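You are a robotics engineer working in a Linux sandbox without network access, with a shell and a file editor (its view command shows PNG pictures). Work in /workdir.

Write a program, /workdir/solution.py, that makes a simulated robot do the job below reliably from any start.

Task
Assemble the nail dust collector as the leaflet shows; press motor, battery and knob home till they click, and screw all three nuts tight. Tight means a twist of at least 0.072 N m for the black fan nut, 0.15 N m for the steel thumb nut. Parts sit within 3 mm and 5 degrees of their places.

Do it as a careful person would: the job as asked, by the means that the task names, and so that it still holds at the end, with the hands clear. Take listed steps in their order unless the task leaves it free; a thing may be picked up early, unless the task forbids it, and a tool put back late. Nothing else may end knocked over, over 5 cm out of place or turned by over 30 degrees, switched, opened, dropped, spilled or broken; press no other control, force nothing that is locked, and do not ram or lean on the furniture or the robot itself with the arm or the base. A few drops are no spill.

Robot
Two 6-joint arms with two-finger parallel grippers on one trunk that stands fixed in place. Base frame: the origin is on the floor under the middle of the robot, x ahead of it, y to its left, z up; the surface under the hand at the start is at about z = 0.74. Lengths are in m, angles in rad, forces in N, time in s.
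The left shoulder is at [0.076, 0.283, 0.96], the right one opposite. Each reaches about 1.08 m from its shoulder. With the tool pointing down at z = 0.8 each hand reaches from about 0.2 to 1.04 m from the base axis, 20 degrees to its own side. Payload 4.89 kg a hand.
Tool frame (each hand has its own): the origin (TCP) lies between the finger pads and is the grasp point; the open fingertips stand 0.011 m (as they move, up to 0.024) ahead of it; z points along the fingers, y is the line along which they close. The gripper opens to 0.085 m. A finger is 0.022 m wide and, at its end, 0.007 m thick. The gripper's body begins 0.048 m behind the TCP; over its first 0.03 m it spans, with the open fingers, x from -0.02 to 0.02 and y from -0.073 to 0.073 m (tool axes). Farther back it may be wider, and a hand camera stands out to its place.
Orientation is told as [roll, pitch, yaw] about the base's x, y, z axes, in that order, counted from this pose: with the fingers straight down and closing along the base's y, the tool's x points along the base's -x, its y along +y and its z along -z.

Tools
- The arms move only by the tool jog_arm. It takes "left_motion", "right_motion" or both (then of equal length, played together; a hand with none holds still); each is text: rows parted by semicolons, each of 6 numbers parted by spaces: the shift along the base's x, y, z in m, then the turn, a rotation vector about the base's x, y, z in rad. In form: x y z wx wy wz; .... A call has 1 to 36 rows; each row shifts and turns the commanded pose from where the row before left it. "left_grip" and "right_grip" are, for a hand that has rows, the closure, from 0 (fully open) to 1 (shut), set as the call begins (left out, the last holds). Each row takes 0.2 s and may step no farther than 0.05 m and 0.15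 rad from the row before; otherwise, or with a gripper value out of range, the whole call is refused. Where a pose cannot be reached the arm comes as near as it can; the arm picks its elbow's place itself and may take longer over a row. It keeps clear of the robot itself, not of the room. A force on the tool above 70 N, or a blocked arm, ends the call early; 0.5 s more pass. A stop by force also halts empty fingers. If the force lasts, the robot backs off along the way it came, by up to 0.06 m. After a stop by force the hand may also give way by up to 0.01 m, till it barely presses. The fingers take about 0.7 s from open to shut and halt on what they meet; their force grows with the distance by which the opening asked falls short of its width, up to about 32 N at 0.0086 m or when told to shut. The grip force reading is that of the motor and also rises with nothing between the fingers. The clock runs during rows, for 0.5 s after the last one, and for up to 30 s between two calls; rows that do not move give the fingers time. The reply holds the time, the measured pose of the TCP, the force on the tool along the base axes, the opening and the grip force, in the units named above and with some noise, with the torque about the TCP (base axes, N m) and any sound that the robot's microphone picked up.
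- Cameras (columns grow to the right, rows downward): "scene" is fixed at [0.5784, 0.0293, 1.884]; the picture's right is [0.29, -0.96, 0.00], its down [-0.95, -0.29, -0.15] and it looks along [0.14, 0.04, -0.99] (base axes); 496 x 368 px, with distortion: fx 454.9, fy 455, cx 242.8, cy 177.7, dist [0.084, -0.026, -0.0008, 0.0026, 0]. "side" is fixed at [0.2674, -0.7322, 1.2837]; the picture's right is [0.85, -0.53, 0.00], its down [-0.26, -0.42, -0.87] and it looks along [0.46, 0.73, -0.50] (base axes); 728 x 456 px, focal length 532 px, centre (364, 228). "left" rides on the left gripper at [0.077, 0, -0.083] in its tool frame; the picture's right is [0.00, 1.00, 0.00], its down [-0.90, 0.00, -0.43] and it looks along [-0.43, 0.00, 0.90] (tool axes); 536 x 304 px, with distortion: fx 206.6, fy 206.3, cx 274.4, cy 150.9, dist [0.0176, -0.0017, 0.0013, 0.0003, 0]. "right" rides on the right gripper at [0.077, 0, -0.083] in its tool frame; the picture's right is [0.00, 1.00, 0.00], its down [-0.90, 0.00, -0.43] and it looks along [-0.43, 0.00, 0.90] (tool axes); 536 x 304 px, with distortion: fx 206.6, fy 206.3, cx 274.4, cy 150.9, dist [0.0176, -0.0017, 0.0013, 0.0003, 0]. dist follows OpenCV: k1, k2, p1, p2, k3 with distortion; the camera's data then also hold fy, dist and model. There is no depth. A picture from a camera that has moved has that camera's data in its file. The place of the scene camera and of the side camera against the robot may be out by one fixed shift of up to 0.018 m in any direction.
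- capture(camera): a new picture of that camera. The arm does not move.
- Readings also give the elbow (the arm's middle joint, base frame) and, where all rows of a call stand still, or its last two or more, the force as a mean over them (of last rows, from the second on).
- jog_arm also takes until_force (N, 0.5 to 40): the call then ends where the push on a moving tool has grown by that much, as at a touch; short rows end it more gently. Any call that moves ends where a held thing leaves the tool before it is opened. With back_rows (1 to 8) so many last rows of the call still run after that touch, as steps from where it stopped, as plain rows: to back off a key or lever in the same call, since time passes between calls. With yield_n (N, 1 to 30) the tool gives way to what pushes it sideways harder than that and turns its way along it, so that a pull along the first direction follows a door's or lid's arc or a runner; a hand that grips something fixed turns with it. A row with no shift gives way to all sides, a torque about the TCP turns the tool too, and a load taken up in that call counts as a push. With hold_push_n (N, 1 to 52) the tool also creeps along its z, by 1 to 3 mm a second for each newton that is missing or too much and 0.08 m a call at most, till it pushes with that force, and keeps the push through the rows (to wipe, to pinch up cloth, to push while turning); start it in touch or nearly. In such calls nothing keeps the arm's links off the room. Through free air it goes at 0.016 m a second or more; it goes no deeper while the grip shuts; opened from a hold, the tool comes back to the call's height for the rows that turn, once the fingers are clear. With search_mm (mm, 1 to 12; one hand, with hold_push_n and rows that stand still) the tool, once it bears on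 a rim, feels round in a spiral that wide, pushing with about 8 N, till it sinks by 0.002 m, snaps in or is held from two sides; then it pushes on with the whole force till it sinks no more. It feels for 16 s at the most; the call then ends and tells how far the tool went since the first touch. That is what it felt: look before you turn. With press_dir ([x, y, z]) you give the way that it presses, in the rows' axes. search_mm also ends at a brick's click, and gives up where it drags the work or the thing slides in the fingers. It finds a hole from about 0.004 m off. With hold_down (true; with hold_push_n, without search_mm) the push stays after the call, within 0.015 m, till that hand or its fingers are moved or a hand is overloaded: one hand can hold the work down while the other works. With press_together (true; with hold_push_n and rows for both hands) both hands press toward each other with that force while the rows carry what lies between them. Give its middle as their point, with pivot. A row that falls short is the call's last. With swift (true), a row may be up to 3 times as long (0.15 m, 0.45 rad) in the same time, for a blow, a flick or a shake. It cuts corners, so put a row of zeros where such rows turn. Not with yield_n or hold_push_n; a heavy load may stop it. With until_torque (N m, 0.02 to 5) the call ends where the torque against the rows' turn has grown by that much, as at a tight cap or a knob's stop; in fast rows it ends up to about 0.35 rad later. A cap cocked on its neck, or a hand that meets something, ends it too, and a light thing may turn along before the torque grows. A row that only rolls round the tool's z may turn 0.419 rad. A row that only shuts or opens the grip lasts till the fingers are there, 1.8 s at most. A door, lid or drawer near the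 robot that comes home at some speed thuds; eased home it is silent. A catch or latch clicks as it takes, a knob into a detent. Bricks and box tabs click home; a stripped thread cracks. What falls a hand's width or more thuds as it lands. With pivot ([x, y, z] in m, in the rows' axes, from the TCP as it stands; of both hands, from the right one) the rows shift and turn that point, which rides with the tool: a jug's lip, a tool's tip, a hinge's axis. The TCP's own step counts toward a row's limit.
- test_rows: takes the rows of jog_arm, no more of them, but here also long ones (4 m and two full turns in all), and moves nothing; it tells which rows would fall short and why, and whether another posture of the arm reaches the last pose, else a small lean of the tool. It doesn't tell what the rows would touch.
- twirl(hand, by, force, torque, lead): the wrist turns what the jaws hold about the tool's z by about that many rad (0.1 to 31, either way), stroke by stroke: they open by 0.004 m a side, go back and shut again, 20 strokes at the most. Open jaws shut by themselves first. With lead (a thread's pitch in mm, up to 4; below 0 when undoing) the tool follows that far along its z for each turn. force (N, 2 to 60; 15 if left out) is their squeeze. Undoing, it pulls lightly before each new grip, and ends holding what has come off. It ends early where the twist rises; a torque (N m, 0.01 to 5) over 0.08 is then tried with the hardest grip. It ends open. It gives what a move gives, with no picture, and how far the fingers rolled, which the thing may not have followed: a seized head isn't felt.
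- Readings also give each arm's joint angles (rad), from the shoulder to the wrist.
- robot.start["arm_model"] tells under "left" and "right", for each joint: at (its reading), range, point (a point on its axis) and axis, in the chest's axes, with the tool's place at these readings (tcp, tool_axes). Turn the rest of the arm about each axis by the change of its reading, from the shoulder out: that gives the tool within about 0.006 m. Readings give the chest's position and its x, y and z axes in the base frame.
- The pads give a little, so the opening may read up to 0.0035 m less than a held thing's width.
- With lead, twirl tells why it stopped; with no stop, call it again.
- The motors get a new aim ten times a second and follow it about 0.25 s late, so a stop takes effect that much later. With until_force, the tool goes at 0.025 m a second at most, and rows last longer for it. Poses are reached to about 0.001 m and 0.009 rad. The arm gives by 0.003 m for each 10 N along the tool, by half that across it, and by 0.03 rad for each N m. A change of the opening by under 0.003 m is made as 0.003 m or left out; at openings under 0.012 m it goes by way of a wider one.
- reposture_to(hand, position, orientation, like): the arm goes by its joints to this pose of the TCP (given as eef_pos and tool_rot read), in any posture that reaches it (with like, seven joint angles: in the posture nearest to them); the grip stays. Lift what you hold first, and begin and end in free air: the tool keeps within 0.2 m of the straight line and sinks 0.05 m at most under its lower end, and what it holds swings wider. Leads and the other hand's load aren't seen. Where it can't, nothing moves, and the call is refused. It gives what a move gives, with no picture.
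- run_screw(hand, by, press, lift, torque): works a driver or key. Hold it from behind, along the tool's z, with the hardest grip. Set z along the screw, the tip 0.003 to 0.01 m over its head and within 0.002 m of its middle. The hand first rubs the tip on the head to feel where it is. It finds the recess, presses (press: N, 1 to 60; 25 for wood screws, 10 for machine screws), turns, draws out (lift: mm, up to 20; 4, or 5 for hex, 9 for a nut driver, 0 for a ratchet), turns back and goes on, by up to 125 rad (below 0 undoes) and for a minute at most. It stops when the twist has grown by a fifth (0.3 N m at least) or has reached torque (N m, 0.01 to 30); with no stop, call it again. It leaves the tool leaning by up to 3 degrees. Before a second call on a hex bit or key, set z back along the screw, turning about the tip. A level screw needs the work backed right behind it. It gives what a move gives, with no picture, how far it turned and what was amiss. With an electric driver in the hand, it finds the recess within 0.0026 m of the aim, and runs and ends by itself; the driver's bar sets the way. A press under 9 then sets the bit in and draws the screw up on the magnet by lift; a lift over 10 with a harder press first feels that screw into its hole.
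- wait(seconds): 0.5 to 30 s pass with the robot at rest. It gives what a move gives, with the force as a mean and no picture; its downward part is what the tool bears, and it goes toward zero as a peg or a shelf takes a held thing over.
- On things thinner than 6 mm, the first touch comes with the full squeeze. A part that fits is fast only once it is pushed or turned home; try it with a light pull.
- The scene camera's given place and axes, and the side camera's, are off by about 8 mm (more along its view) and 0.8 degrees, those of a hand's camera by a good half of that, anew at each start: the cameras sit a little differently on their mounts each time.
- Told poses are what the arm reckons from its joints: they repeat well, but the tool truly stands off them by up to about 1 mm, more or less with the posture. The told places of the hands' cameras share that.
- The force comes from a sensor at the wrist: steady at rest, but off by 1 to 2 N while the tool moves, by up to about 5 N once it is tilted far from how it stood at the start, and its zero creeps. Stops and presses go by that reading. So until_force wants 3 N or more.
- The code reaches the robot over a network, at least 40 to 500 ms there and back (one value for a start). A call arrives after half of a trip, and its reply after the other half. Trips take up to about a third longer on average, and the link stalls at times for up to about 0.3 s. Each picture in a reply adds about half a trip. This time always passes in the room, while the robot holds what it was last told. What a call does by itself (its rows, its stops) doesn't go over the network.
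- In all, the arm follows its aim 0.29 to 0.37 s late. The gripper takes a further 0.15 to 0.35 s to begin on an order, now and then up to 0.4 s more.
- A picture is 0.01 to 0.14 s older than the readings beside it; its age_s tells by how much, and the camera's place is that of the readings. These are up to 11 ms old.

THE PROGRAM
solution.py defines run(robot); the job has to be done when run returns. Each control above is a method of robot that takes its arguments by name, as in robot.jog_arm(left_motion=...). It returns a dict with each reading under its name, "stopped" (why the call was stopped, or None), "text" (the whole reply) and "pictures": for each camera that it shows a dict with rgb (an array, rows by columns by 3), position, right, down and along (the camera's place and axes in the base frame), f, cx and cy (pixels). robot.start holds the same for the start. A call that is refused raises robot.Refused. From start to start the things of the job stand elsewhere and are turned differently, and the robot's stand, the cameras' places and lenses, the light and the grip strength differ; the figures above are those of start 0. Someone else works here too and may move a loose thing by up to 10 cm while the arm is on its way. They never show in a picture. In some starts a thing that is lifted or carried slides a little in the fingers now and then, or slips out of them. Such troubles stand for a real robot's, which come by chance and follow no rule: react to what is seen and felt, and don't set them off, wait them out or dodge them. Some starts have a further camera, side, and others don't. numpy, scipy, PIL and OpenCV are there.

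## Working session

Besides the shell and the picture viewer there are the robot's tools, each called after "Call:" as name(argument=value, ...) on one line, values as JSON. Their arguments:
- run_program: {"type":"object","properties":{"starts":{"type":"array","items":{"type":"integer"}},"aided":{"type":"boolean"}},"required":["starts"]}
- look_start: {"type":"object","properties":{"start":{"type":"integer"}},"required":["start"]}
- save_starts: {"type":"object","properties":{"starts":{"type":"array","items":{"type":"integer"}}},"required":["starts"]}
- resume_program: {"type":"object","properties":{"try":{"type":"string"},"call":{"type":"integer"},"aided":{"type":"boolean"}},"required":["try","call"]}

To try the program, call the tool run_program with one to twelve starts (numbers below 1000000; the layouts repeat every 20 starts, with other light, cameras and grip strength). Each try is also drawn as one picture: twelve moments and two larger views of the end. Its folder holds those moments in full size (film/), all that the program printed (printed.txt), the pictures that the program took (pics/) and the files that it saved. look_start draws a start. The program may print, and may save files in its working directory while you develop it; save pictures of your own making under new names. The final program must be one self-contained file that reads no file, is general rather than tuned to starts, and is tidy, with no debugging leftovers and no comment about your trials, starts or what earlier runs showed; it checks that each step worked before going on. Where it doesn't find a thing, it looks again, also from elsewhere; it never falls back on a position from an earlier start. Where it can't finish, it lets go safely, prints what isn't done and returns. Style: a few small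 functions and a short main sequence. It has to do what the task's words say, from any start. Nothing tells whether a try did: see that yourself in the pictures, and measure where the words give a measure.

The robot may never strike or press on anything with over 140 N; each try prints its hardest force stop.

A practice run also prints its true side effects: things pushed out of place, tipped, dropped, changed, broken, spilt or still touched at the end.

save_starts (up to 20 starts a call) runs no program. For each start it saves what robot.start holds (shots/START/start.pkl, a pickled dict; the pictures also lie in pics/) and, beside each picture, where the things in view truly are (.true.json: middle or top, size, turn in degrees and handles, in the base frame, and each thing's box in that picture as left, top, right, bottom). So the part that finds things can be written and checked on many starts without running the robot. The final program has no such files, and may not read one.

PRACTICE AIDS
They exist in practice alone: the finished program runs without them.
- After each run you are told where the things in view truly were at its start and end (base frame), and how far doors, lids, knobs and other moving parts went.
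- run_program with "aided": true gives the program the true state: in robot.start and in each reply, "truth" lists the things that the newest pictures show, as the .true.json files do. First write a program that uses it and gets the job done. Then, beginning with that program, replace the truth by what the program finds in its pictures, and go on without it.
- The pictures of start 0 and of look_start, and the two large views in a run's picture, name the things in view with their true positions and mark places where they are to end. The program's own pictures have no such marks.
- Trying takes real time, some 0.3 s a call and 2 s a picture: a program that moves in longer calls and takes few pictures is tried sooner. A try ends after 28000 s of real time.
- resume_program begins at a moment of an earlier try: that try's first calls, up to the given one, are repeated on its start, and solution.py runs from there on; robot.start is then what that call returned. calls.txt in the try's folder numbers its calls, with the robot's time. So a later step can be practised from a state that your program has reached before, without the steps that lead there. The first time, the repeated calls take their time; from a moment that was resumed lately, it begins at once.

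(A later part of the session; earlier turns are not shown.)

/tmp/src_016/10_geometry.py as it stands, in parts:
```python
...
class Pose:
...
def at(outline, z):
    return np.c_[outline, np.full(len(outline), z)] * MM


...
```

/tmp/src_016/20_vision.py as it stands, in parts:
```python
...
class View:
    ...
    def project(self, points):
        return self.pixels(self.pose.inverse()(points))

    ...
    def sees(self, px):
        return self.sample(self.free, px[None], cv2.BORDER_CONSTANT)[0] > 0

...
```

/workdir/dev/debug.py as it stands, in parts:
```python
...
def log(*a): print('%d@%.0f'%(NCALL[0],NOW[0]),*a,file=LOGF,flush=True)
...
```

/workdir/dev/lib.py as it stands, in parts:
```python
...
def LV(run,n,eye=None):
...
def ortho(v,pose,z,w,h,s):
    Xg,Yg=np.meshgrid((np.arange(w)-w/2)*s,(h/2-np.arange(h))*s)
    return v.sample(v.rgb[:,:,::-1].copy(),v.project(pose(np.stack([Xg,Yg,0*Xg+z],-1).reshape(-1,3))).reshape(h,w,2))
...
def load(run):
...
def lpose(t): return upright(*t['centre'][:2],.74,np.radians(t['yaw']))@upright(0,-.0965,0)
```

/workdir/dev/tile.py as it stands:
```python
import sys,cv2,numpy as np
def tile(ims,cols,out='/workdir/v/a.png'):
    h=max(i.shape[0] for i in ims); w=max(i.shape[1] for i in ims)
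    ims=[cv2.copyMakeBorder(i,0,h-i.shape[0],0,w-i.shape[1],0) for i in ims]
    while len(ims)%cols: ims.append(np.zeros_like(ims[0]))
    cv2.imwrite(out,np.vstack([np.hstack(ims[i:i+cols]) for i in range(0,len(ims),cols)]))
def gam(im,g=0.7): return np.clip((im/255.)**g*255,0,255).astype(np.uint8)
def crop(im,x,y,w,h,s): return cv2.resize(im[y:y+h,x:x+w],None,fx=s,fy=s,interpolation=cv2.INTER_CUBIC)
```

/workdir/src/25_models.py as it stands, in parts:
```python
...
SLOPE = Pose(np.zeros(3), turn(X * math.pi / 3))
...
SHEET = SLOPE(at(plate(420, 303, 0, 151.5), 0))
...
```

```bash
cd /workdir && for r in 47 48 52 54 55 56 60 62; do echo "=== $r"; grep -B3 -A2 "HEARD pop" runs/016_start$r/log.txt | sed "s/ cpu[0-9]*//; s/{'until_torque': 0.08}/roll/; s/{'until_force': /feel{/; s/'hold_push_n': /push /; s/  */ /g" | cut -c1-220; done
```

```text
=== 47
195@349 refit_housing -> True [630.3 -0.2 740. ] y-81.0 t0.0 ['0.50', '0.64', '0.78'] v59
198@355 l feel{5} [624.3 41.2 813.8] yaw 2.35 F [0.3 0. 1.9] T [6. 3. 3.] w 20.2 ff 42 r11 touch
198@355 bring_in -> goal [624.3 40.7 809.4] off [-0. 0.5 4.4] v59
200@359 l roll [624.6 41.3 813.3] yaw -2.35 F [-0.7 0.6 5.3] T [-2. 5. 2.] w 20.2 ff 42 HEARD pop 
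201@362 l {} [624.6 41.3 813.3] yaw -2.35 F [ 0.1 -0.4 0.4] T [3. 1. 1.] w 28.4 ff 0 HEARD snap 
206@372 l roll [623.8 41. 810.2] yaw -2.34 F [-1.8 1. 7.6] T [7. 7. 3.] w 20.2 ff 42 
212@385 l roll [623.9 40.8 809.9] yaw -2.35 F [-0.6 -2.8 4.3] T [ 8. 23. 4.] w 20.2 ff 42 
218@399 l roll [623.2 41.3 809.9] yaw -2.35 F [-1.4 -2.6 4.5] T [ 2. 20. 1.] w 20.2 ff 41 HEARD pop 
219@402 l {} [623.2 41.3 809.9] yaw -2.35 F [ 0.3 -0.6 0.4] T [ 7. 4. -1.] w 28.4 ff 0 HEARD snap 
224@412 l roll [623.6 41.7 810.4] yaw -2.35 F [ 0.4 -2.7 6.7] T [11. 20. 2.] w 20.2 ff 42 
=== 48
182@338 refit_housing -> True [625.1 -12.8 740. ] y-87.4 t0.0 ['0.46', '0.68', '0.82'] v55
185@344 l feel{5} [623.2 29.6 814. ] yaw 2.35 F [0.4 0.9 0.6] T [-14. 3. 0.] w 19.6 ff 36 r9 touch
185@344 bring_in -> goal [623.4 28.9 809.9] off [-0.2 0.7 4.1] v55
187@348 l roll [623.1 29.7 813.2] yaw -2.34 F [-0.5 3.5 4.3] T [2. 4. 1.] w 19.6 ff 36 HEARD pop 
188@351 l {} [623.1 29.7 813.2] yaw -2.34 F [0. 0.7 0.1] T [-7. 0. -1.] w 27.6 ff 0 HEARD snap 
193@362 l roll [623.5 29.9 810.1] yaw -2.35 F [-0.4 4. 4.4] T [8. 9. 0.] w 19.6 ff 36 
=== 52
145@293 check_load v46 was 0.20 slid 0.20 dz -0.3 free 0.48 d [ 0.2 0.9 -4.3] t8.6
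145@293 refit_housing -> True [669.4 33.1 740. ] y-83.7 t0.0 ['0.35', '0.56', '0.71'] v46
148@299 l feel{5} [665.2 75. 819.8] yaw 2.35 F [-0.6 0.5 0.6] T [ 1. -2. 0.] w 19.7 ff 27 r8 touch
149@317 l {push 5, 'search_mm': 4} [662.4 78.2 815.3] yaw 2.33 F [ 1.9 -0.1 2.8] T [ 6. -12. 1.] w 19.7 ff 27 HEARD pop the left tool went since the first touch: [-0.0026, 0.0033, -0.0044]
149@317 bring_in -> goal [664.7 74.9 812.2] off [-2.3 3.3 3.1] v46
151@322 l roll [664. 76.6 813.3] yaw -2.35 F [ 3.6 -2.9 4.5] T [-14. -31. 1.] w 19.7 ff 27 
=== 54
244@486 l roll [652.1 94.9 810.2] yaw -2.35 F [-1.7 -4.1 4.4] T [-27. 24. 1.] w 19.5 ff 27 
250@500 l roll [652.1 94.9 810.1] yaw -2.35 F [-2.8 -4.7 6.8] T [-17. 16. 2.] w 19.5 ff 27 
256@514 l roll [652.2 95.1 810. ] yaw -2.34 F [-1. -6.6 6.5] T [-26. 17. 8.] w 19.8 ff 27 
260@524 l {} [652.1 96.8 810.2] yaw 2.35 F [-1.1 -1.8 0.5] T [-6. 19. -1.] w 19.8 ff 26 HEARD pop 
262@527 l roll [651.8 96.9 810.2] yaw 2.23 F [-1.3 0.6 -0.1] T [-19. 16. -8.] w 19.5 ff 27 r2 torque
263@529 l {} [651.8 96.9 810.2] yaw 2.25 F [ 0.8 0.6 -0.6] T [-6. 12. 1.] w 27.5 ff 0 HEARD snap 
=== 55
197@337 take -> w 19.6 held [ -0.7 0. -27.2] y0.0 t0.0 v60
201@344 check_load v61 was 0.28 slid 0.50 dz 0.7 free 0.55 d [ 0.7 -1.1 1.8] t5.7
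201@344 refit_housing -> True [670.7 5.8 740. ] y-77.7 t0.0 ['0.54', '0.74', '0.86'] v61
204@350 r feel{5} [660.9 47. 814. ] yaw 2.35 F [-0.1 -0.4 1.1] T [ 8. -1. 2.] w 19.6 ff 37 HEARD pop r11 touch
204@350 bring_in -> goal [661.2 47.3 809.7] off [-0.3 -0.3 4.3] v61
206@354 r roll [660.9 46.5 813.4] yaw -2.35 F [-2.1 -3. 5. ] T [-10. 0. 1.] w 19.6 ff 36 
=== 56
141@260 take -> w 19.8 held [ 0.5 0. -26.9] y0.0 t0.0 v45
145@268 check_load v46 was 0.34 slid 0.38 dz 0.4 free 0.44 d [ 0.3 0.4 -0.1] t6.5
145@268 refit_housing -> True [633.3 -26. 740. ] y-95.2 t0.0 ['0.43', '0.67', '0.74'] v46
148@274 l feel{5} [637.3 15.4 813.8] yaw 2.36 F [ 0.6 -0.2 0.3] T [1. 8. 1.] w 19.8 ff 41 HEARD pop r11 touch
148@274 bring_in -> goal [637.5 15.5 809.4] off [-0.2 -0.1 4.4] v46
150@278 l roll [637.6 15.2 813.2] yaw -2.35 F [-0.3 -0.4 4.9] T [4. 7. 1.] w 19.8 ff 41 
151@280 l {} [637.5 15.3 813.2] yaw -2.35 F [ 0.2 -0.5 0.1] T [4. 2. 0.] w 28.5 ff 0 HEARD snap 
156@292 l roll [636.5 15.2 810.2] yaw -2.35 F [-1. -1.7 5.9] T [11. 9. 0.] w 19.5 ff 41 HEARD pop 
157@294 l {} [636.5 15.2 810.3] yaw -2.35 F [ 0.9 -0.5 0. ] T [ 6. 11. -1.] w 27.5 ff 0 HEARD snap 
162@304 l roll [637.1 15.8 810.3] yaw -2.34 F [-1.5 1.3 5.4] T [ 4. 10. 0.] w 19.5 ff 41 
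=== 60
141@291 check_load v48 was 0.29 slid 0.38 dz -1.3 free 0.54 d [-1.9 0.6 1.3] t1.5
141@291 refit_housing -> True [725.9 33.2 740. ] y-104.7 t0.0 ['0.28', '0.68', '0.61'] v48
144@298 l feel{5} [738. 73.7 811.7] yaw -0.26 F [ 1.7 -1.5 -0.8] T [17. 6. 1.] w 25.5 ff 34 r14 touch
145@320 l {push 5, 'search_mm': 4} [738.1 72.9 795.1] yaw -0.25 F [ 0.3 -2.5 4.8] T [10. 10. 0.] w 25.5 ff 34 HEARD pop the left tool went since the first touch: [0.0003, -0.0008, 0.0008]
145@320 bring_in -> goal [737. 73.8 794.5] off [ 1.1 -0.9 0.6] v48
151@331 refit_housing -> True [726.2 32.5 740. ] y-104.5 t0.0 ['0.35', '0.75'] v50
=== 62
148@270 bring_in -> goal [607.8 12. 809.3] off [0. 0.6 4.4] v46
150@275 l roll [607.5 12.3 812.8] yaw -2.34 F [-0.6 0.7 5. ] T [ 8. 11. 2.] w 19.9 ff 40 
156@288 l roll [607.6 12. 810.5] yaw -2.35 F [-2. 0.8 7.2] T [5. 4. 2.] w 19.9 ff 41 
162@303 l roll [607.9 12.5 809.9] yaw -2.35 F [-1.2 0.2 6.8] T [-1. 12. 1.] w 19.9 ff 41 HEARD pop 
163@305 l {} [607.9 12.5 810. ] yaw -2.35 F [ 0.4 -0.2 0.3] T [ 2. 5. -1.] w 28.3 ff 0 HEARD snap 
168@316 l roll [607.8 12.3 809.3] yaw -2.35 F [-1.6 -2.8 4.6] T [5. 7. 0.] w 19.9 ff 41 
```

```bash
cd /workdir && ls runs | head -40 | tr '\n' ' '; grep -l "yield_n" runs/*/calls.txt 2>/dev/null | head; echo; grep -l "twirl" runs/*/calls.txt | head -20; head -5 runs/016_start47/calls.txt; ls runs/016_start47 | grep -v view | head; ls dev; ls *.py *.md 2>/dev/null
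```

```text
002_start2 003_start2 004_start2 005_start2 006_start2 007_start2 008_start10 008_start2 009_start10 009_start11 009_start16 009_start2 010_start20 010_start21 010_start22 010_start23 010_start24 010_start25 010_start26 010_start27 010_start28 010_start29 011_start10 011_start23 011_start26 011_start27 012_start10 013_start30 013_start31 013_start32 013_start33 013_start34 013_start35 013_start36 013_start37 013_start38 013_start39 014_start40 014_start42 014_start44 
runs/008_start10/calls.txt
runs/008_start2/calls.txt
runs/009_start10/calls.txt
runs/012_start10/calls.txt
1 2.6 s jog_arm
2 4.3 s jog_arm
3 7.1 s jog_arm
4 7.2 s capture
5 9.3 s jog_arm
calls.txt
film
film.png
log.txt
pics
printed.txt
solution.py
ba.py
base.py
debug.py
dims.py
dims2.py
dims3.py
exp1.py
exp2.py
exp3.py
exp4.py
exp5.py
exp_common.py
fing.py
lib.py
montage.py
mount2.npy
mountL.npy
mountR.npy
off.py
summ.py
sweep.py
t.py
tile.py
tri.py
truths.py
solution.py
```

```bash
cd /workdir && for r in 008_start10 008_start2 009_start10 012_start10; do echo "== $r"; grep -n -i "twirl" runs/$r/solution.py | head -8; grep -i "twirl\|pop\|rolled" runs/$r/printed.txt | cut -c1-260 | head -14; done
```

```text
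== 008_start10
445:def twirl(h,**kw):
446:    h.read(h.robot.twirl(hand=h.side,**kw)); h.aim=h.pose; show(h,'twirl %s'%kw)
460:    twirl(L,by=31,lead=0.8,torque=0.1); twirl(L,by=31,lead=0.8,torque=0.1); release(L,.034); check(L,'fan_nut',H@loc)
473:        twirl(R,by=31,lead=0.8,torque=0.2)
474:        if s>0: twirl(R,by=31,lead=0.8,torque=0.2)
  twirl {'by': 31, 'lead': 0.8, 'torque': 0.1} 202.0 [630.8  25.  811.9] F [-0.3  0.5 -0.1] T [-9. -5.  1.] w 29.6 | fingers rolled: 18.675 / strokes: 7
  twirl {'by': 31, 'lead': 0.8, 'torque': 0.1} 262.7 [630.4  24.9 810.2] F [0.6 0.5 0.3] T [-11.   7.   1.] w 29.6 | fingers rolled: 15.882 / strokes: 6
  twirl {'by': 31, 'lead': 0.8, 'torque': 0.2} 481.8 [703.7  21.8 857.8] F [ 0.5 -0.2  0.5] T [5. 7. 0.] w 35.7 | fingers rolled: 17.977 / strokes: 7
  twirl {'by': 31, 'lead': 0.8, 'torque': 0.2} 542.4 [703.6  21.5 856.4] F [ 0.3 -0.6  0.4] T [11.  5.  0.] w 35.7 | fingers rolled: 15.708 / strokes: 6
  twirl {'by': 31, 'lead': 0.8, 'torque': 0.2} 647.4 [557.   27.9 858.1] F [ 0.8 -0.4  0.4] T [ 6. 12.  0.] w 35.7 | fingers rolled: 17.802 / strokes: 7
== 008_start2
445:def twirl(h,**kw):
446:    h.read(h.robot.twirl(hand=h.side,**kw)); h.aim=h.pose; show(h,'twirl %s'%kw)
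460:    twirl(L,by=31,lead=0.8,torque=0.1); twirl(L,by=31,lead=0.8,torque=0.1); release(L,.034); check(L,'fan_nut',H@loc)
473:        twirl(R,by=31,lead=0.8,torque=0.2)
474:        if s>0: twirl(R,by=31,lead=0.8,torque=0.2)
  twirl {'by': 31, 'lead': 0.8, 'torque': 0.1} 197.4 [607.9  13.3 811.7] F [-0.5 -0.2  0. ] T [4. 2. 5.] w 19.5 | heard: pop / fingers rolled: 13.352 / strokes: 6 / stopped: it has come off its thread and is still held
  twirl {'by': 31, 'lead': 0.8, 'torque': 0.1} 262.8 [607.7  13.8 809.5] F [-0.3 -0.4  0.1] T [ 4. -6. -1.] w 29.7 | heard: snap / fingers rolled: 17.977 / strokes: 7
  twirl {'by': 31, 'lead': 0.8, 'torque': 0.2} 491.3 [680.3  11.1 859.4] F [ 0.  -0.4 -0.1] T [ 5. -2.  1.] w 35.3 | fingers rolled: 17.977 / strokes: 7
  twirl {'by': 31, 'lead': 0.8, 'torque': 0.2} 554.9 [680.3  11.1 857.6] F [ 0.1 -0.7  0. ] T [ 9. -1.  1.] w 35.3 | fingers rolled: 15.708 / strokes: 6
  twirl {'by': 31, 'lead': 0.8, 'torque': 0.2} 669.8 [533.5  16.4 860.5] F [-0.4 -0.6  0. ] T [ 9. -8.  1.] w 35.6 | fingers rolled: 17.802 / strokes: 7
== 009_start10
445:def twirl(h,**kw):
446:    h.read(h.robot.twirl(hand=h.side,**kw)); h.aim=h.pose; show(h,'twirl %s'%kw)
493:            if s>0: twirl(R,by=6,lead=0.8,torque=0.2); print(R.reply['text'][-300:])
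  twirl {'by': 6, 'lead': 0.8, 'torque': 0.2} 306.7 [703.6  20.9 860.7] F [0.4 0.2 0.6] T [-1.  6.  0.] w 36.0 | fingers rolled: 6.004 / strokes: 3
fingers rolled: 6.004
== 012_start10
445:def twirl(h,**kw):
446:    h.read(h.robot.twirl(hand=h.side,**kw)); h.aim=h.pose; show(h,'twirl %s'%kw)
484:    twirl(R,by=3,force=60,torque=0.3); print(R.reply['text'][-200:])
485:    twirl(R,by=3,force=60,torque=0.16); print(R.reply['text'][-200:])
  twirl {'by': 3, 'force': 60, 'torque': 0.3} 297.8 [557.4  25.9 854.5] F [0.4 0.1 0.1] T [-1.  4.  0.] w 36.0 | fingers rolled: 3.002 / strokes: 3
fingers rolled: 3.002
  twirl {'by': 3, 'force': 60, 'torque': 0.16} 310.7 [557.4  25.9 854.5] F [0.4 0.2 0. ] T [-1.  5.  0.] w 35.7 | fingers rolled: 0.0 / strokes: 2 / stopped: the twist at the wrist rose to the torque asked for
fingers rolled: 0.0
```

```bash
cd /workdir && W=200 ./lg 016_start52 140 215; W=200 ./lg 016_start54 205 275
```

```text
141@285 take -> w 20.0 held [ -0.1 0. -26.8] y0.0 t0.0 v45
145@293 check_load v46 was 0.20 slid 0.20 dz -0.3 free 0.48 d [ 0.2 0.9 -4.3] t8.6
145@293 refit_housing -> True [669.4 33.1 740. ] y-83.7 t0.0 ['0.35', '0.56', '0.71'] v46
148@299 l feel{5} [665.2 75. 819.8] yaw 2.35 F [-0.6 0.5 0.6] T [ 1. -2. 0.] w 19.7 ff 27 r8 touch
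149@317 l {push 5, 'search_mm': 4} [662.4 78.2 815.3] yaw 2.33 F [ 1.9 -0.1 2.8] T [ 6. -12. 1.] w 19.7 ff 27 HEARD pop the left tool went since the first touch: [-0.0026, 0.0033, -0.0044]
149@317 bring_in -> goal [664.7 74.9 812.2] off [-2.3 3.3 3.1] v46
151@322 l roll [664. 76.6 813.3] yaw -2.35 F [ 3.6 -2.9 4.5] T [-14. -31. 1.] w 19.7 ff 27 
157@336 l roll [663.6 77.2 810.6] yaw -2.35 F [ 4.4 -5.6 5. ] T [-18. -34. 1.] w 19.7 ff 26 
163@351 l roll [663.4 77.1 810.1] yaw -2.34 F [ 3.7 -5.1 5.6] T [-11. -33. 0.] w 19.7 ff 26 
169@365 l roll [663.4 77.1 810.4] yaw -2.35 F [ 4.6 -4.4 3.4] T [-16. -34. 1.] w 19.7 ff 27 
175@379 l roll [663.1 77.5 810.5] yaw -2.34 F [ 4.9 -4.9 2.2] T [-25. -36. 1.] w 19.7 ff 26 
181@394 l roll [663.3 77.4 810.7] yaw -2.34 F [ 3.7 -4.1 5.4] T [-20. -24. 1.] w 19.7 ff 27 
187@408 l roll [662.9 77.6 809.8] yaw -2.34 F [ 3.9 -4.2 3. ] T [-14. -30. 1.] w 19.7 ff 27 
193@423 l roll [662.9 77.5 810. ] yaw -2.25 F [ 0.5 -0.3 -0.9] T [ 2. -7. -2.] w 19.7 ff 27 r12 torque
210@447 tighten -> True zero -0.028 [3, 3, 5, 6, 7, 7, 11, 9, 12] v46
213@454 l {push 30} [663. 77.6 805.7] yaw 1.90 F [-6.6 1.5 29.7] T [-10. 19. 0.] w 20.0 ff 26 HEARD snap 
205@396 take -> w 19.5 held [ 0.1 0. -26.4] y0.0 t0.0 v60
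209@404 check_load v61 was 0.38 slid 0.40 dz 0.5 free 0.50 d [ 1.2 -1.8 2.3] t5.6
209@404 refit_housing -> True [653.1 53.2 740. ] y-89.2 t0.0 ['0.52', '0.67', '0.71'] v61
212@411 l feel{5} [652.3 95.7 813.3] yaw 2.35 F [1. 1.4 1.1] T [-14. 20. 1.] w 19.5 ff 27 r9 touch
212@411 bring_in -> goal [652.6 95.1 808.9] off [-0.3 0.6 4.4] v61
214@416 l roll [652.7 94.9 812.5] yaw -2.35 F [-0.6 1.9 5.3] T [-13. 20. 3.] w 19.5 ff 27 
220@430 l roll [652.8 95.4 810.6] yaw -2.35 F [-1. 1.4 6.4] T [2. 8. 1.] w 19.5 ff 27 
226@444 l roll [651.8 94.6 810.2] yaw -2.35 F [-1.9 -1.2 7.2] T [-8. 17. 3.] w 19.5 ff 27 
232@458 l roll [652. 94.7 809.8] yaw -2.34 F [-3.2 -4.2 6.1] T [-13. 12. 2.] w 19.5 ff 27 
238@472 l roll [652.2 94.8 809.7] yaw -2.35 F [-1.9 -4.9 5.1] T [-19. 21. 2.] w 19.5 ff 27 
244@486 l roll [652.1 94.9 810.2] yaw -2.35 F [-1.7 -4.1 4.4] T [-27. 24. 1.] w 19.5 ff 27 
250@500 l roll [652.1 94.9 810.1] yaw -2.35 F [-2.8 -4.7 6.8] T [-17. 16. 2.] w 19.5 ff 27 
256@514 l roll [652.2 95.1 810. ] yaw -2.34 F [-1. -6.6 6.5] T [-26. 17. 8.] w 19.8 ff 27 
260@524 l {} [652.1 96.8 810.2] yaw 2.35 F [-1.1 -1.8 0.5] T [-6. 19. -1.] w 19.8 ff 26 HEARD pop 
262@527 l roll [651.8 96.9 810.2] yaw 2.23 F [-1.3 0.6 -0.1] T [-19. 16. -8.] w 19.5 ff 27 r2 torque
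263@529 l {} [651.8 96.9 810.2] yaw 2.25 F [ 0.8 0.6 -0.6] T [-6. 12. 1.] w 27.5 ff 0 HEARD snap 
```

```bash
cd /workdir && cat > stp <<'E'
#!/bin/bash
# stp run stepindex(1..10)
awk -v k=$2 '/install =====/{n++} n==k' /workdir/runs/$1/log.txt | sed "s/ cpu[0-9]*//; s/{'until_torque': 0.08}/roll/; s/{'until_force': /feel{/; s/'hold_push_n': /push /; s/; the commanded pose is now the measured one//; s/  */ /g" | cut -c1-${W:-200}
E
chmod +x stp; ./stp 016_start62 8; ./stp 016_start55 4; ./stp 016_start60 4; ./stp 016_start48 8; ./stp 016_start45 10;  ./stp 016_start60 2
```

```text
469@887 install =========== battery
479@903 search -> battery [ 392.5 -269.1 740. ] y-4.4 t0.0 s0.89 v81
479@903 inspect -> right battery [ 392.5 -269.1 740. ] y-4.4 t0.0 s0.89 v81
479@903 best_grasp -> price 1 sq 1 wall 818 str 252 [ 392.5 -269.1 795.7] head 1.49 tilt 0.00 w38 o54 room {} v81
484@913 r feel{6} [ 392.9 -269.5 795.7] yaw 1.49 F [0.1 0.4 0.6] T [-8. 1. 3.] w 54.4 ff 0 
486@916 take -> w 38.0 held [ 0.4 0. -55.9] y-90.0 t0.0 v82
490@923 check_load v83 was 0.25 slid 0.27 dz -0.3 free 0.34 d [ 0.5 0.3 -0. ] t1.4
490@923 refit_housing -> True [606.5 -29.6 740. ] y-92.6 t0.0 ['0.54', '0.57', '0.67'] v83
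493@930 r feel{5} [ 626.4 -102.6 858.1] yaw -0.04 F [ 1. 1.9 -4.4] T [ 1. -3. 3.] w 38.0 ff 40 r14 touch
494@948 r {push 12, 'search_mm': 4} [ 621.5 -102.6 848.5] yaw -0.09 F [-1. 1.3 8.4] T [ 22. 0. -23.] w 38.0 ff 41 the right tool went since the first touch: [-0.0048, 0.0002, -0.0045]
494@948 bring_in -> goal [ 626.4 -103. 840.5] off [-4.9 0.4 8. ] v83
495@951 r {push 30} [ 622.3 -102.8 841.7] yaw -0.09 F [-5.8 -1.6 27.8] T [ 28. 25. -16.] w 38.0 ff 41 HEARD snap 
501@961 refit_housing -> True [605.9 -30.1 740. ] y-95.6 t0.0 ['0.53', '0.60'] v85
501@961 in_place -> [-1. 0.5 1. ] y0.5 t0.1 m0.64 v85
275@489 install =========== filter
280@500 refit_housing -> True [670.1 4.8 740. ] y-77.1 t0.0 ['0.53', '0.82'] v65
290@515 search -> filter [794.5 391.8 748. ] y130.4 t0.0 s0.78 v68
290@515 inspect -> left filter [794.5 391.8 748. ] y130.4 t0.0 s0.78 v68
290@515 best_grasp -> price 1 sq 1 wall 35 str 626 [794.5 391.8 784.9] head 0.70 tilt 0.00 w14 o30 room {} v68
295@522 l feel{6} [794.5 391.4 784.3] yaw 0.70 F [0.3 1.2 1.2] T [-16. 5. 1.] w 30.0 ff 0 
297@526 take -> w 14.1 held [ -0.1 0. -36.3] y90.0 t0.0 v69
301@535 check_load v70 was 0.68 slid 0.72 dz -0.0 free 0.73 d [-0.3 -0. 0.2] t0.6
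304@540 l feel{5} [661. 46.2 843. ] yaw 0.23 F [-0.5 1.5 0.5] T [-21. -6. -1.] w 14.1 ff 37 r10 touch
305@558 l {push 5, 'search_mm': 4} [661.6 48. 836.9] yaw 0.16 F [ 5.1 -0.1 4.6] T [-26. 4. 43.] w 14.1 ff 37 the left tool went since the first touch: [0.0007, 0.0018, -0.0006]
305@558 bring_in -> goal [660.8 45.8 837.6] off [ 0.8 2.2 -0.7] v70
311@567 refit_housing -> True [668.6 6.4 740. ] y-79.6 t0.0 ['0.50', '0.55'] v72
311@567 in_place -> [0. 0.1 0.1] y-0.6 t0.3 m0.63 v72
248@528 install =========== filter
258@546 search -> filter [861.7 453.3 746.2] y50.7 t6.1 s0.56 v60
258@546 inspect -> left filter [861.7 453.3 746.2] y50.7 t6.1 s0.56 v60
258@546 best_grasp -> price 1 sq 1 wall 43 str 723 [865.4 452. 782.9] head -0.69 tilt 0.11 w14 o30 room {} v60
263@577 l feel{6} [865. 452.2 783.8] yaw -0.68 F [0.2 0.2 0.2] T [-3. 0. 2.] w 30.0 ff 0 
265@580 take -> w 14.1 held [ -0.2 -0. -37.3] y90.0 t0.0 v61
269@590 check_load v62 was 0.30 slid 0.65 dz -0.3 free 0.78 d [-0.3 -0.3 0.6] t2.0
272@596 l feel{5} [737.1 72.5 845.5] yaw -0.25 F [ 1.4 -0.7 -1.4] T [ 2. -2. -4.] w 14.1 ff 35 r8 touch
273@615 l {push 5, 'search_mm': 4} [738.2 75.3 837.4] yaw -0.25 F [ 4.5 -1.1 5.8] T [ 23. 40. -48.] w 14.1 ff 35 the left tool went since the first touch: [0.0008, 0.003, -0.0018]
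273@615 bring_in -> goal [736.2 72.5 838.6] off [ 2. 2.8 -1.2] v62
279@626 refit_housing -> True [725.8 35.1 740. ] y-105.2 t0.0 ['0.64', '0.34'] v64
279@626 in_place -> [ 0.3 -1.6 1. ] y0.1 t1.0 m0.61 v64
566@1120 install =========== battery
576@1137 search -> battery [ 460.8 -394.8 744.9] y87.7 t9.7 s0.82 v105
576@1137 inspect -> right battery [ 460.8 -394.8 744.9] y87.7 t9.7 s0.82 v105
576@1137 best_grasp -> price 0 sq 1 wall 913 str 235 [ 451.4 -394.8 799.8] head -0.04 tilt 0.17 w38 o54 room {} v105
581@1146 r feel{6} [ 451.9 -394.5 800.2] yaw -0.04 F [-0.7 -1.3 1.6] T [ 16. -10. 9.] w 54.5 ff 0 
583@1149 take -> w 37.9 held [ -0.5 0. -56.1] y90.0 t0.0 v106
585@1155 r {} [ 618. -137. 913.6] yaw 0.04 F [-0.1 -1.3 1.3] T [18. -6. 5.] w 0.0 ff 28 HEARD thud r20 the held thing left the tool
586@1158 TROUBLE the battery slipped out battery [ 619.4 -136.5 857.4] y92.2 t1.9 s0.00
591@1165 refit_housing -> True [625.6 -12.3 740. ] y-87.0 t0.0 ['0.56', '0.68'] v108
599@1178 search -> battery [ 614.9 -162.1 747.1] y92.1 t22.8 s0.68 v111
599@1178 inspect -> right battery [ 614.9 -162.1 747.1] y92.1 t22.8 s0.68 v111
599@1178 best_grasp -> price 27 sq 0 wall 691 str 510 [ 614.4 -152.9 780.4] head 1.61 tilt 0.05 w60 o76 room {'housing': 9.4} v111
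604@1190 r feel{6} [ 614.6 -152.5 779.9] yaw 1.61 F [ 0. -1.1 1.6] T [15. -4. 4.] w 76.0 ff 0 
606@1194 take -> w 60.1 held [ -7.8 -0. -33.4] y-0.1 t19.9 v112
606@1194 set_down right
606@1194 free_spot -> [411. -2.3 740. ] v112
609@1204 r feel{4} [406.3 -2.1 774.5] yaw -0.00 F [-0.8 -1.2 1.4] T [ 20. -11. 12.] w 60.1 ff 35 r12 touch
623@1227 search -> battery [410.7 -1.9 740. ] y-0.2 t0.0 s0.90 v115
623@1227 inspect -> right battery [410.7 -1.9 740. ] y-0.2 t0.0 s0.90 v115
623@1227 best_grasp -> price 2 sq 1 wall 551 str 436 [410.7 -1.9 795.7] head 1.57 tilt 0.00 w38 o54 room {} v115
628@1238 r feel{6} [411. -1.5 795.4] yaw 1.57 F [-0.3 -0.9 1.6] T [10. -7. 5.] w 54.5 ff 0 
630@1241 take -> w 37.9 held [ -0.2 0. -55.4] y-90.0 t0.0 v116
634@1248 check_load v117 was 0.53 slid 0.77 dz 0.2 free 0.78 d [ 0.2 -0.1 0.1] t0.7
634@1248 refit_housing -> True [625.6 -12.3 740. ] y-87.0 t0.0 ['0.55', '0.57', '0.68'] v117
637@1256 r feel{5} [653.8 -82.7 854.1] yaw 0.06 F [0.5 0.1 0.3] T [ 15. -20. 4.] w 37.9 ff 35 r14 touch
638@1259 r {push 12, 'search_mm': 4} [654.1 -82. 845.4] yaw 0.06 F [-0.6 -1.1 2.4] T [ 18. -16. 7.] w 37.9 ff 36 r10 it sank and bears again, or is held from two sides the right tool went since the fi
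638@1259 bring_in -> goal [653.1 -83.4 835.4] off [ 1. 1.4 10. ] v117
639@1262 r {push 30} [653.9 -82.6 835.3] yaw 0.06 F [-7.4 -4.6 28.3] T [ 19. -13. 7.] w 37.9 ff 36 HEARD snap 
645@1273 refit_housing -> True [625.5 -12. 740. ] y-87.0 t0.0 ['0.54', '0.68'] v119
645@1273 in_place -> [-0.9 0.5 0.5] y0.2 t0.3 m0.65 v119
603@1138 install =========== knob
608@1150 refit_housing -> True [670.3 56.3 740. ] y-90.7 t0.0 ['0.51', '0.53'] v102
618@1166 search -> knob [609.4 259.9 748. ] y-168.6 t0.0 s0.53 v105
618@1166 inspect -> left knob [609.4 259.9 748. ] y-168.6 t0.0 s0.53 v105
618@1166 best_grasp -> price 2 sq 1 wall 200 str 460 [609.4 259.9 776.7] head -0.06 tilt 0.00 w26 o42 room {'board': 6.6} v105
623@1174 l feel{6} [609.8 259.7 776.6] yaw -0.07 F [ 0.2 -1.8 1.8] T [23. 2. 1.] w 42.2 ff 0 
625@1178 take -> w 25.5 held [ -0.1 0. -28.6] y-165.0 t0.0 v106
629@1187 check_load v107 was 0.31 slid 0.43 dz 0.7 free 0.60 d [-1.5 -0. 2.2] t6.0
629@1187 refit_housing -> True [670.5 56.3 740. ] y-90.8 t0.0 ['0.39', '0.52', '0.53'] v107
632@1194 l feel{5} [614.7 -15.1 839.9] yaw -0.00 F [ 0.8 -2.2 2.1] T [28. 10. 0.] w 25.5 ff 32 r13 touch
633@1200 l {push 12, 'search_mm': 4} [612.2 -14.9 839.7] yaw 0.01 F [ 0.7 -1.7 2.7] T [23. 2. 0.] w 25.5 ff 32 r10 it sank and bears again, or is held from two sides the left tool went since the first
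633@1200 bring_in -> goal [614.8 -15. 838.6] off [-2.6 0.1 1.1] v107
634@1203 l {push 30} [613.3 -14.8 833.4] yaw 0.01 F [-5.8 2.4 30.5] T [42. 26. 3.] w 25.5 ff 32 HEARD snap 
640@1214 refit_housing -> True [669. 55.9 740. ] y-91.4 t0.0 ['0.48', '0.54'] v109
640@1214 in_place -> [ 1.1 0.4 -0.6] y0.0 t2.4 m0.51 v109
94@200 install =========== impeller
104@217 search -> impeller [783.6 263.5 748. ] y0.5 t0.0 s0.61 v37
104@217 inspect -> left impeller [783.6 263.5 748. ] y0.5 t0.0 s0.61 v37
104@217 best_grasp -> price 0 sq 1 wall 198 str 632 [783.6 263.5 785.7] head 0.01 tilt 0.00 w26 o42 room {} v37
107@223 TROUBLE the impeller is not where it was
114@235 refit_housing -> True [725.4 33.3 740. ] y-104.6 t0.0 ['0.53', '0.77'] v40
121@250 search -> impeller [764.7 342.7 748. ] y40.0 t0.0 s0.64 v43
129@268 search -> impeller [765.6 342.9 748. ] y-4.8 t0.0 s0.62 v46
129@268 inspect -> left impeller [765.6 342.9 748. ] y-4.8 t0.0 s0.62 v46
129@268 best_grasp -> price 0 sq 1 wall 131 str 601 [765.6 342.9 785.7] head -0.08 tilt 0.00 w26 o42 room {} v46
135@279 l feel{6} [766.5 342.5 785.7] yaw -0.08 F [ 0.8 -0.8 0.1] T [12. 12. 1.] w 42.2 ff 0 
137@282 take -> w 25.5 held [ -0.4 0. -38. ] y0.0 t0.0 v47
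141@291 check_load v48 was 0.29 slid 0.38 dz -1.3 free 0.54 d [-1.9 0.6 1.3] t1.5
141@291 refit_housing -> True [725.9 33.2 740. ] y-104.7 t0.0 ['0.28', '0.68', '0.61'] v48
144@298 l feel{5} [738. 73.7 811.7] yaw -0.26 F [ 1.7 -1.5 -0.8] T [17. 6. 1.] w 25.5 ff 34 r14 touch
145@320 l {push 5, 'search_mm': 4} [738.1 72.9 795.1] yaw -0.25 F [ 0.3 -2.5 4.8] T [10. 10. 0.] w 25.5 ff 34 HEARD pop the left tool went since the first touch: [0.0003, -0.0008, 0.0008]
145@320 bring_in -> goal [737. 73.8 794.5] off [ 1.1 -0.9 0.6] v48
151@331 refit_housing -> True [726.2 32.5 740. ] y-104.5 t0.0 ['0.35', '0.75'] v50
151@331 in_place -> [0.1 0.1 2.5] y-0.0 t1.4 m0.51 v50
```

```bash
cd /workdir && cat > /tmp/l.py <<'E'
from lib import *
import json
# best picture of the leaflet among all logged views
best=[]
for run in sorted(glob.glob('/workdir/runs/016_*'))+sorted(glob.glob('/workdir/runs/00[2-7]_*')):
    run=os.path.basename(run); L=None
    fs=sorted(glob.glob(f'/workdir/runs/{run}/view*.pkl'))
    for f in fs:
        d=pickle.load(open(f,'rb'))
        for t in d.get('truth') or []:
            if t['name']=='dust collector leaflet': L=lpose(t)
        if L: break
    if not L: continue
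    for f in fs[:60]:
        n=int(f[-7:-4]); v=LV(run,n); px=v.project(L(SHEET))
        g=L(SLOPE(at(np.mgrid[-200:201:40,10:300:40].reshape(2,-1).T,0))); s=v.sees(v.project(g)).mean()
        best.append((s*cv2.contourArea(px.astype(np.float32))*(s>.85),run,n,L))
best.sort(key=lambda b:-b[0])
for b in best[:4]: print(b[:3])
ims=[ortho(LV(r,n),L@Pose(SLOPE(at(np.array([[0,151.5]]),0))[0],SLOPE.R),0,1050,760,.0004) for _,r,n,L in best[:1]]
cv2.imwrite('v/a.png',gam(ims[0]))
E
./py /tmp/l.py; ls v | head -50; ls shots/0 shots/0/pics
```

```text
(np.float64(0.0), '016_start45', 0)
(np.float64(0.0), '016_start45', 1)
(np.float64(0.0), '016_start45', 2)
(np.float64(0.0), '016_start45', 3)
a.png
b.png
m0.png
m1.png
shots/0:
pics
start.pkl

shots/0/pics:
000_left.json
000_left.png
000_left.true.json
000_right.json
000_right.png
000_right.true.json
000_scene.json
000_scene.png
000_scene.true.json
000_side.json
000_side.png
000_side.true.json
```

View /workdir/runs/016_start56/film.png

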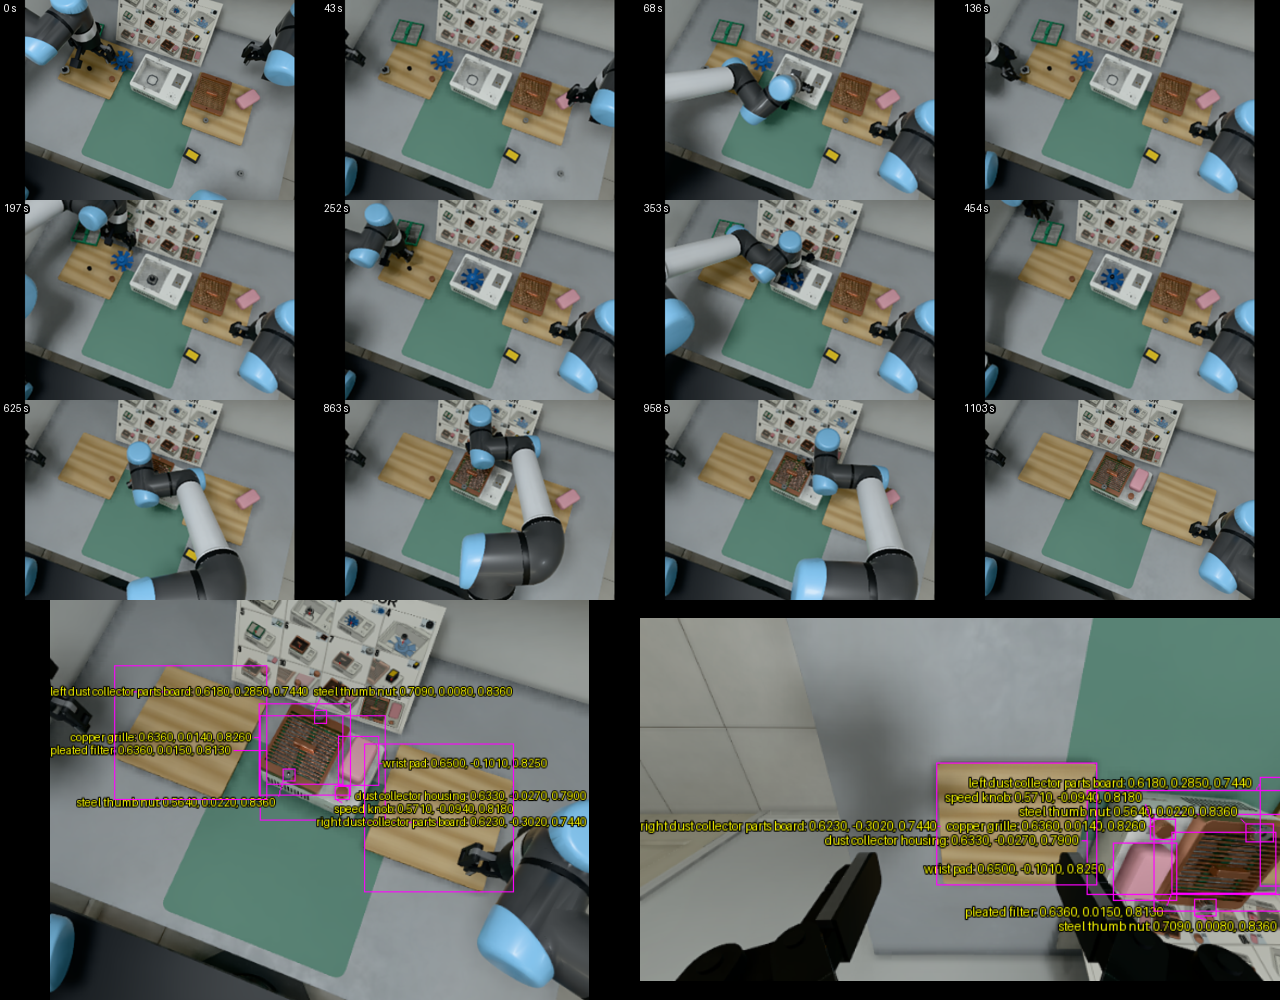

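```bash
cd /workdir && for r in 002_start2 003_start2 004_start2 005_start2 006_start2 007_start2; do echo $r $(ls runs/$r/pics | grep -c png) $(ls runs/$r | grep -v view | tr '\n' ' '); done; cat dev/montage.py; cat dev/tile.py; cat dev/exp1.py | head -40
```

```text
002_start2 16 calls.txt film film.png leaf_0_0.pkl leaf_0_0.png leaf_0_1.pkl leaf_0_1.png leaf_0_2.pkl leaf_0_2.png leaf_0_3.pkl leaf_0_3.png leaf_1_0.pkl leaf_1_0.png leaf_1_1.pkl leaf_1_1.png leaf_1_2.pkl leaf_1_2.png leaf_1_3.pkl leaf_1_3.png leaf_2_0.pkl leaf_2_0.png leaf_2_1.pkl leaf_2_1.png leaf_2_2.pkl leaf_2_2.png leaf_2_3.pkl leaf_2_3.png pics printed.txt solution.py
003_start2 51 bat0.pkl bat0.png bat1.pkl bat1.png bat2.pkl bat2.png bat3.pkl bat3.png calls.txt fil0.pkl fil0.png fil1.pkl fil1.png fil2.pkl fil2.png fil3.pkl fil3.png film film.png gri0.pkl gri0.png gri1.pkl gri1.png gri2.pkl gri2.png gri3.pkl gri3.png h0.pkl h0.png h1.pkl h1.png h10.pkl h10.png h2.pkl h2.png h3.pkl h3.png h4.pkl h4.png h5.pkl h5.png h6.pkl h6.png h7.pkl h7.png h8.pkl h8.png h9.pkl h9.png imp0.pkl imp0.png imp1.pkl imp1.png imp2.pkl imp2.png imp3.pkl imp3.png knob0.pkl knob0.png knob1.pkl knob1.png knob2.pkl knob2.png knob3.pkl knob3.png mot0.pkl mot0.png mot1.pkl mot1.png mot2.pkl mot2.png mot3.pkl mot3.png nut0.pkl nut0.png nut1.pkl nut1.png nut2.pkl nut2.png nut3.pkl nut3.png pad0.pkl pad0.png pad1.pkl pad1.png pad2.pkl pad2.png pad3.pkl pad3.png pics printed.txt solution.py tn0.pkl tn0.png tn1.pkl tn1.png tn2.pkl tn2.png tn3.pkl tn3.png
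004_start2 5 calls.txt film film.png pics printed.txt solution.py
005_start2 4 film film.png pics printed.txt solution.py
006_start2 28 calls.txt film film.png g000.pkl g000.png g015.pkl g015.png g030.pkl g030.png g045.pkl g045.png g055.pkl g055.png g070.pkl g070.png g080.pkl g080.png g090.pkl g090.png g100.pkl g100.png gri0.pkl gri0.png gri1.pkl gri1.png gri2.pkl gri2.png gri3.pkl gri3.png h0.pkl h0.png h1.pkl h1.png h2.pkl h2.png h3.pkl h3.png h4.pkl h4.png h5.pkl h5.png pad0.pkl pad0.png pad1.pkl pad1.png pad2.pkl pad2.png pad3.pkl pad3.png pics printed.txt solution.py
007_start2 26 calls.txt film film.png pics printed.txt solution.py state.pkl
import pickle, cv2, numpy as np
ims=[]
for s in range(20):
    d=pickle.load(open(f'shots/{s}/start.pkl','rb'))
    im=d['pictures']['scene']['rgb'].copy()
    print(s,im.shape,list(d['pictures']),d['pictures']['scene']['position'],d['pictures']['scene']['f'],d['pictures']['left']['rgb'].shape,d['pictures']['left']['f'],d['left_eef_pos'],d['right_eef_pos'],d['chest position'])
    im=cv2.resize(im,(496,368)); cv2.putText(im,str(s),(5,25),0,0.8,(255,0,0),2)
    ims.append(im)
for k in range(2):
    rows=[np.hstack(ims[k*9+i*3:k*9+i*3+3]) for i in range(3)]
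    cv2.imwrite(f'v/m{k}.png',np.vstack(rows)[:,:,::-1])
import sys,cv2,numpy as np
def tile(ims,cols,out='/workdir/v/a.png'):
    h=max(i.shape[0] for i in ims); w=max(i.shape[1] for i in ims)
    ims=[cv2.copyMakeBorder(i,0,h-i.shape[0],0,w-i.shape[1],0) for i in ims]
    while len(ims)%cols: ims.append(np.zeros_like(ims[0]))
    cv2.imwrite(out,np.vstack([np.hstack(ims[i:i+cols]) for i in range(0,len(ims),cols)]))
def gam(im,g=0.7): return np.clip((im/255.)**g*255,0,255).astype(np.uint8)
def crop(im,x,y,w,h,s): return cv2.resize(im[y:y+h,x:x+w],None,fx=s,fy=s,interpolation=cv2.INTER_CUBIC)
def run(robot):
    robot=Spy(robot)
    L,R=Hand(robot,'left'),Hand(robot,'right'); T=truth(robot.start)
    park(R); H=calibrate(L,T['housing'][0])
    inh=pick(L,'motor',T['motor'][0],(0,np.pi/2),.008,.038)
    loc=upright(-.042,0,.006); g=hover(L,'motor',inh,H,loc,np.pi/2,.07)
    descend(L,g,.012); press(L,g,10); press(L,g,25); release(L,.046); check(L,'motor',H@loc)
    inh=pick(L,'impeller',T['impeller'][0],None,.014,.025)
    loc=upright(-.042,0,.015); g=hover(L,'impeller',inh,H,loc,0,.07)
    descend(L,g,.038); press(L,g,6); release(L,.034); check(L,'impeller',H@loc)
    inh=pick(L,'fan_nut',T['fan_nut'][0],None,.003,.02)
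    loc=upright(-.042,0,.041); g=hover(L,'fan_nut',inh,H,loc,0,.05)
    descend(L,g,.014,beyond=.008); press(L,g,5)
    twirl(L,by=31,lead=0.8,torque=0.1); twirl(L,by=31,lead=0.8,torque=0.1); release(L,.034); check(L,'fan_nut',H@loc)
    inh=pick(L,'filter',T['filter'][0],(np.pi/2,np.pi),.013,.014)
    loc=upright(-.042,0,.060); g=hover(L,'filter',inh,H,loc,np.pi,.05)
    descend(L,g,.014); press(L,g,6); release(L,.026); check(L,'filter',H@loc)
    park(L); HR=calibrate(R,H)
    pickle.dump(([(h.mount.p,h.mount.R) for h in (L,R)],[(q.p,q.R) for q in (H,HR)],{k:[(p.p,p.R) for p in v] for k,v in T.items()}),open('state.pkl','wb'))
    inh=pick(R,'grille',T['grille'][0],(0,np.pi),.022,.0145)
    loc=upright(-.042,0,.070); g=hover(R,'grille',inh,HR,loc,np.pi,.045,yaw0=1.5)
    descend(R,g,.033); press(R,g,6); release(R,.026); check(R,'grille',HR@loc)
    for s,P in zip((1,-1),T['thumb_nut']):
        inh=pick(R,'thumb_nut',P,None,.003,.024)
        loc=upright(-.042,s*.073,.090); g=hover(R,'thumb_nut',inh,HR,loc,0,.04)
        descend(R,g,.014,beyond=.003); press(R,g,5)
        twirl(R,by=31,lead=0.8,torque=0.2)
        if s>0: twirl(R,by=31,lead=0.8,torque=0.2)
        release(R,.036); check(R,'thumb_nut',HR@loc)
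    inh=pick(R,'battery',T['battery'][0],(np.pi/2,np.pi),.030,.038)
    loc=upright(.0724,.0236,.043); g=hover(R,'battery',inh,HR,loc,np.pi,.05)
    descend(R,g,.030,beyond=0); release(R,.046)
    g=Pose(HR([.0724,.0236,.07+.024]),R.aim.R); R.go(g.moved(Z*.03),opening=0); descend(R,g,.012,beyond=.015); press(R,g,10); press(R,g,25); press(R,g,35); release(R,0); check(R,'battery',HR@upright(.0724,.0236,.02))
    inh=pick(R,'pad',T['pad'][0],(np.pi/2,np.pi),.010,.056)
    loc=upright(.0724,.0236,.065); g=hover(R,'pad',inh,HR,loc,np.pi,.05)
    descend(R,g,.010); press(R,g,8); release(R,.066); check(R,'pad',HR@loc)
    park(R)
    inh=pick(L,'knob',T['knob'][0],None,.005,.026)
    loc=upright(.0721,-.0549,.071); g=hover(L,'knob',inh,H,loc,0,.04)
    descend(L,g,.012); press(L,g,10); press(L,g,25); release(L,.034); check(L,'knob',H@loc); park(L)
```

```bash
cd /workdir && cat > /tmp/l.py <<'E'
from tile import *
ims=[cv2.imread(f'/workdir/runs/002_start2/leaf_{i}_{j}.png') for i in range(3) for j in range(4)]
print(ims[0].shape)
tile([crop(gam(im),130,10,290,240,1.6) for im in ims],4)
E
./py /tmp/l.py
```

```text
(304, 536, 3)
```

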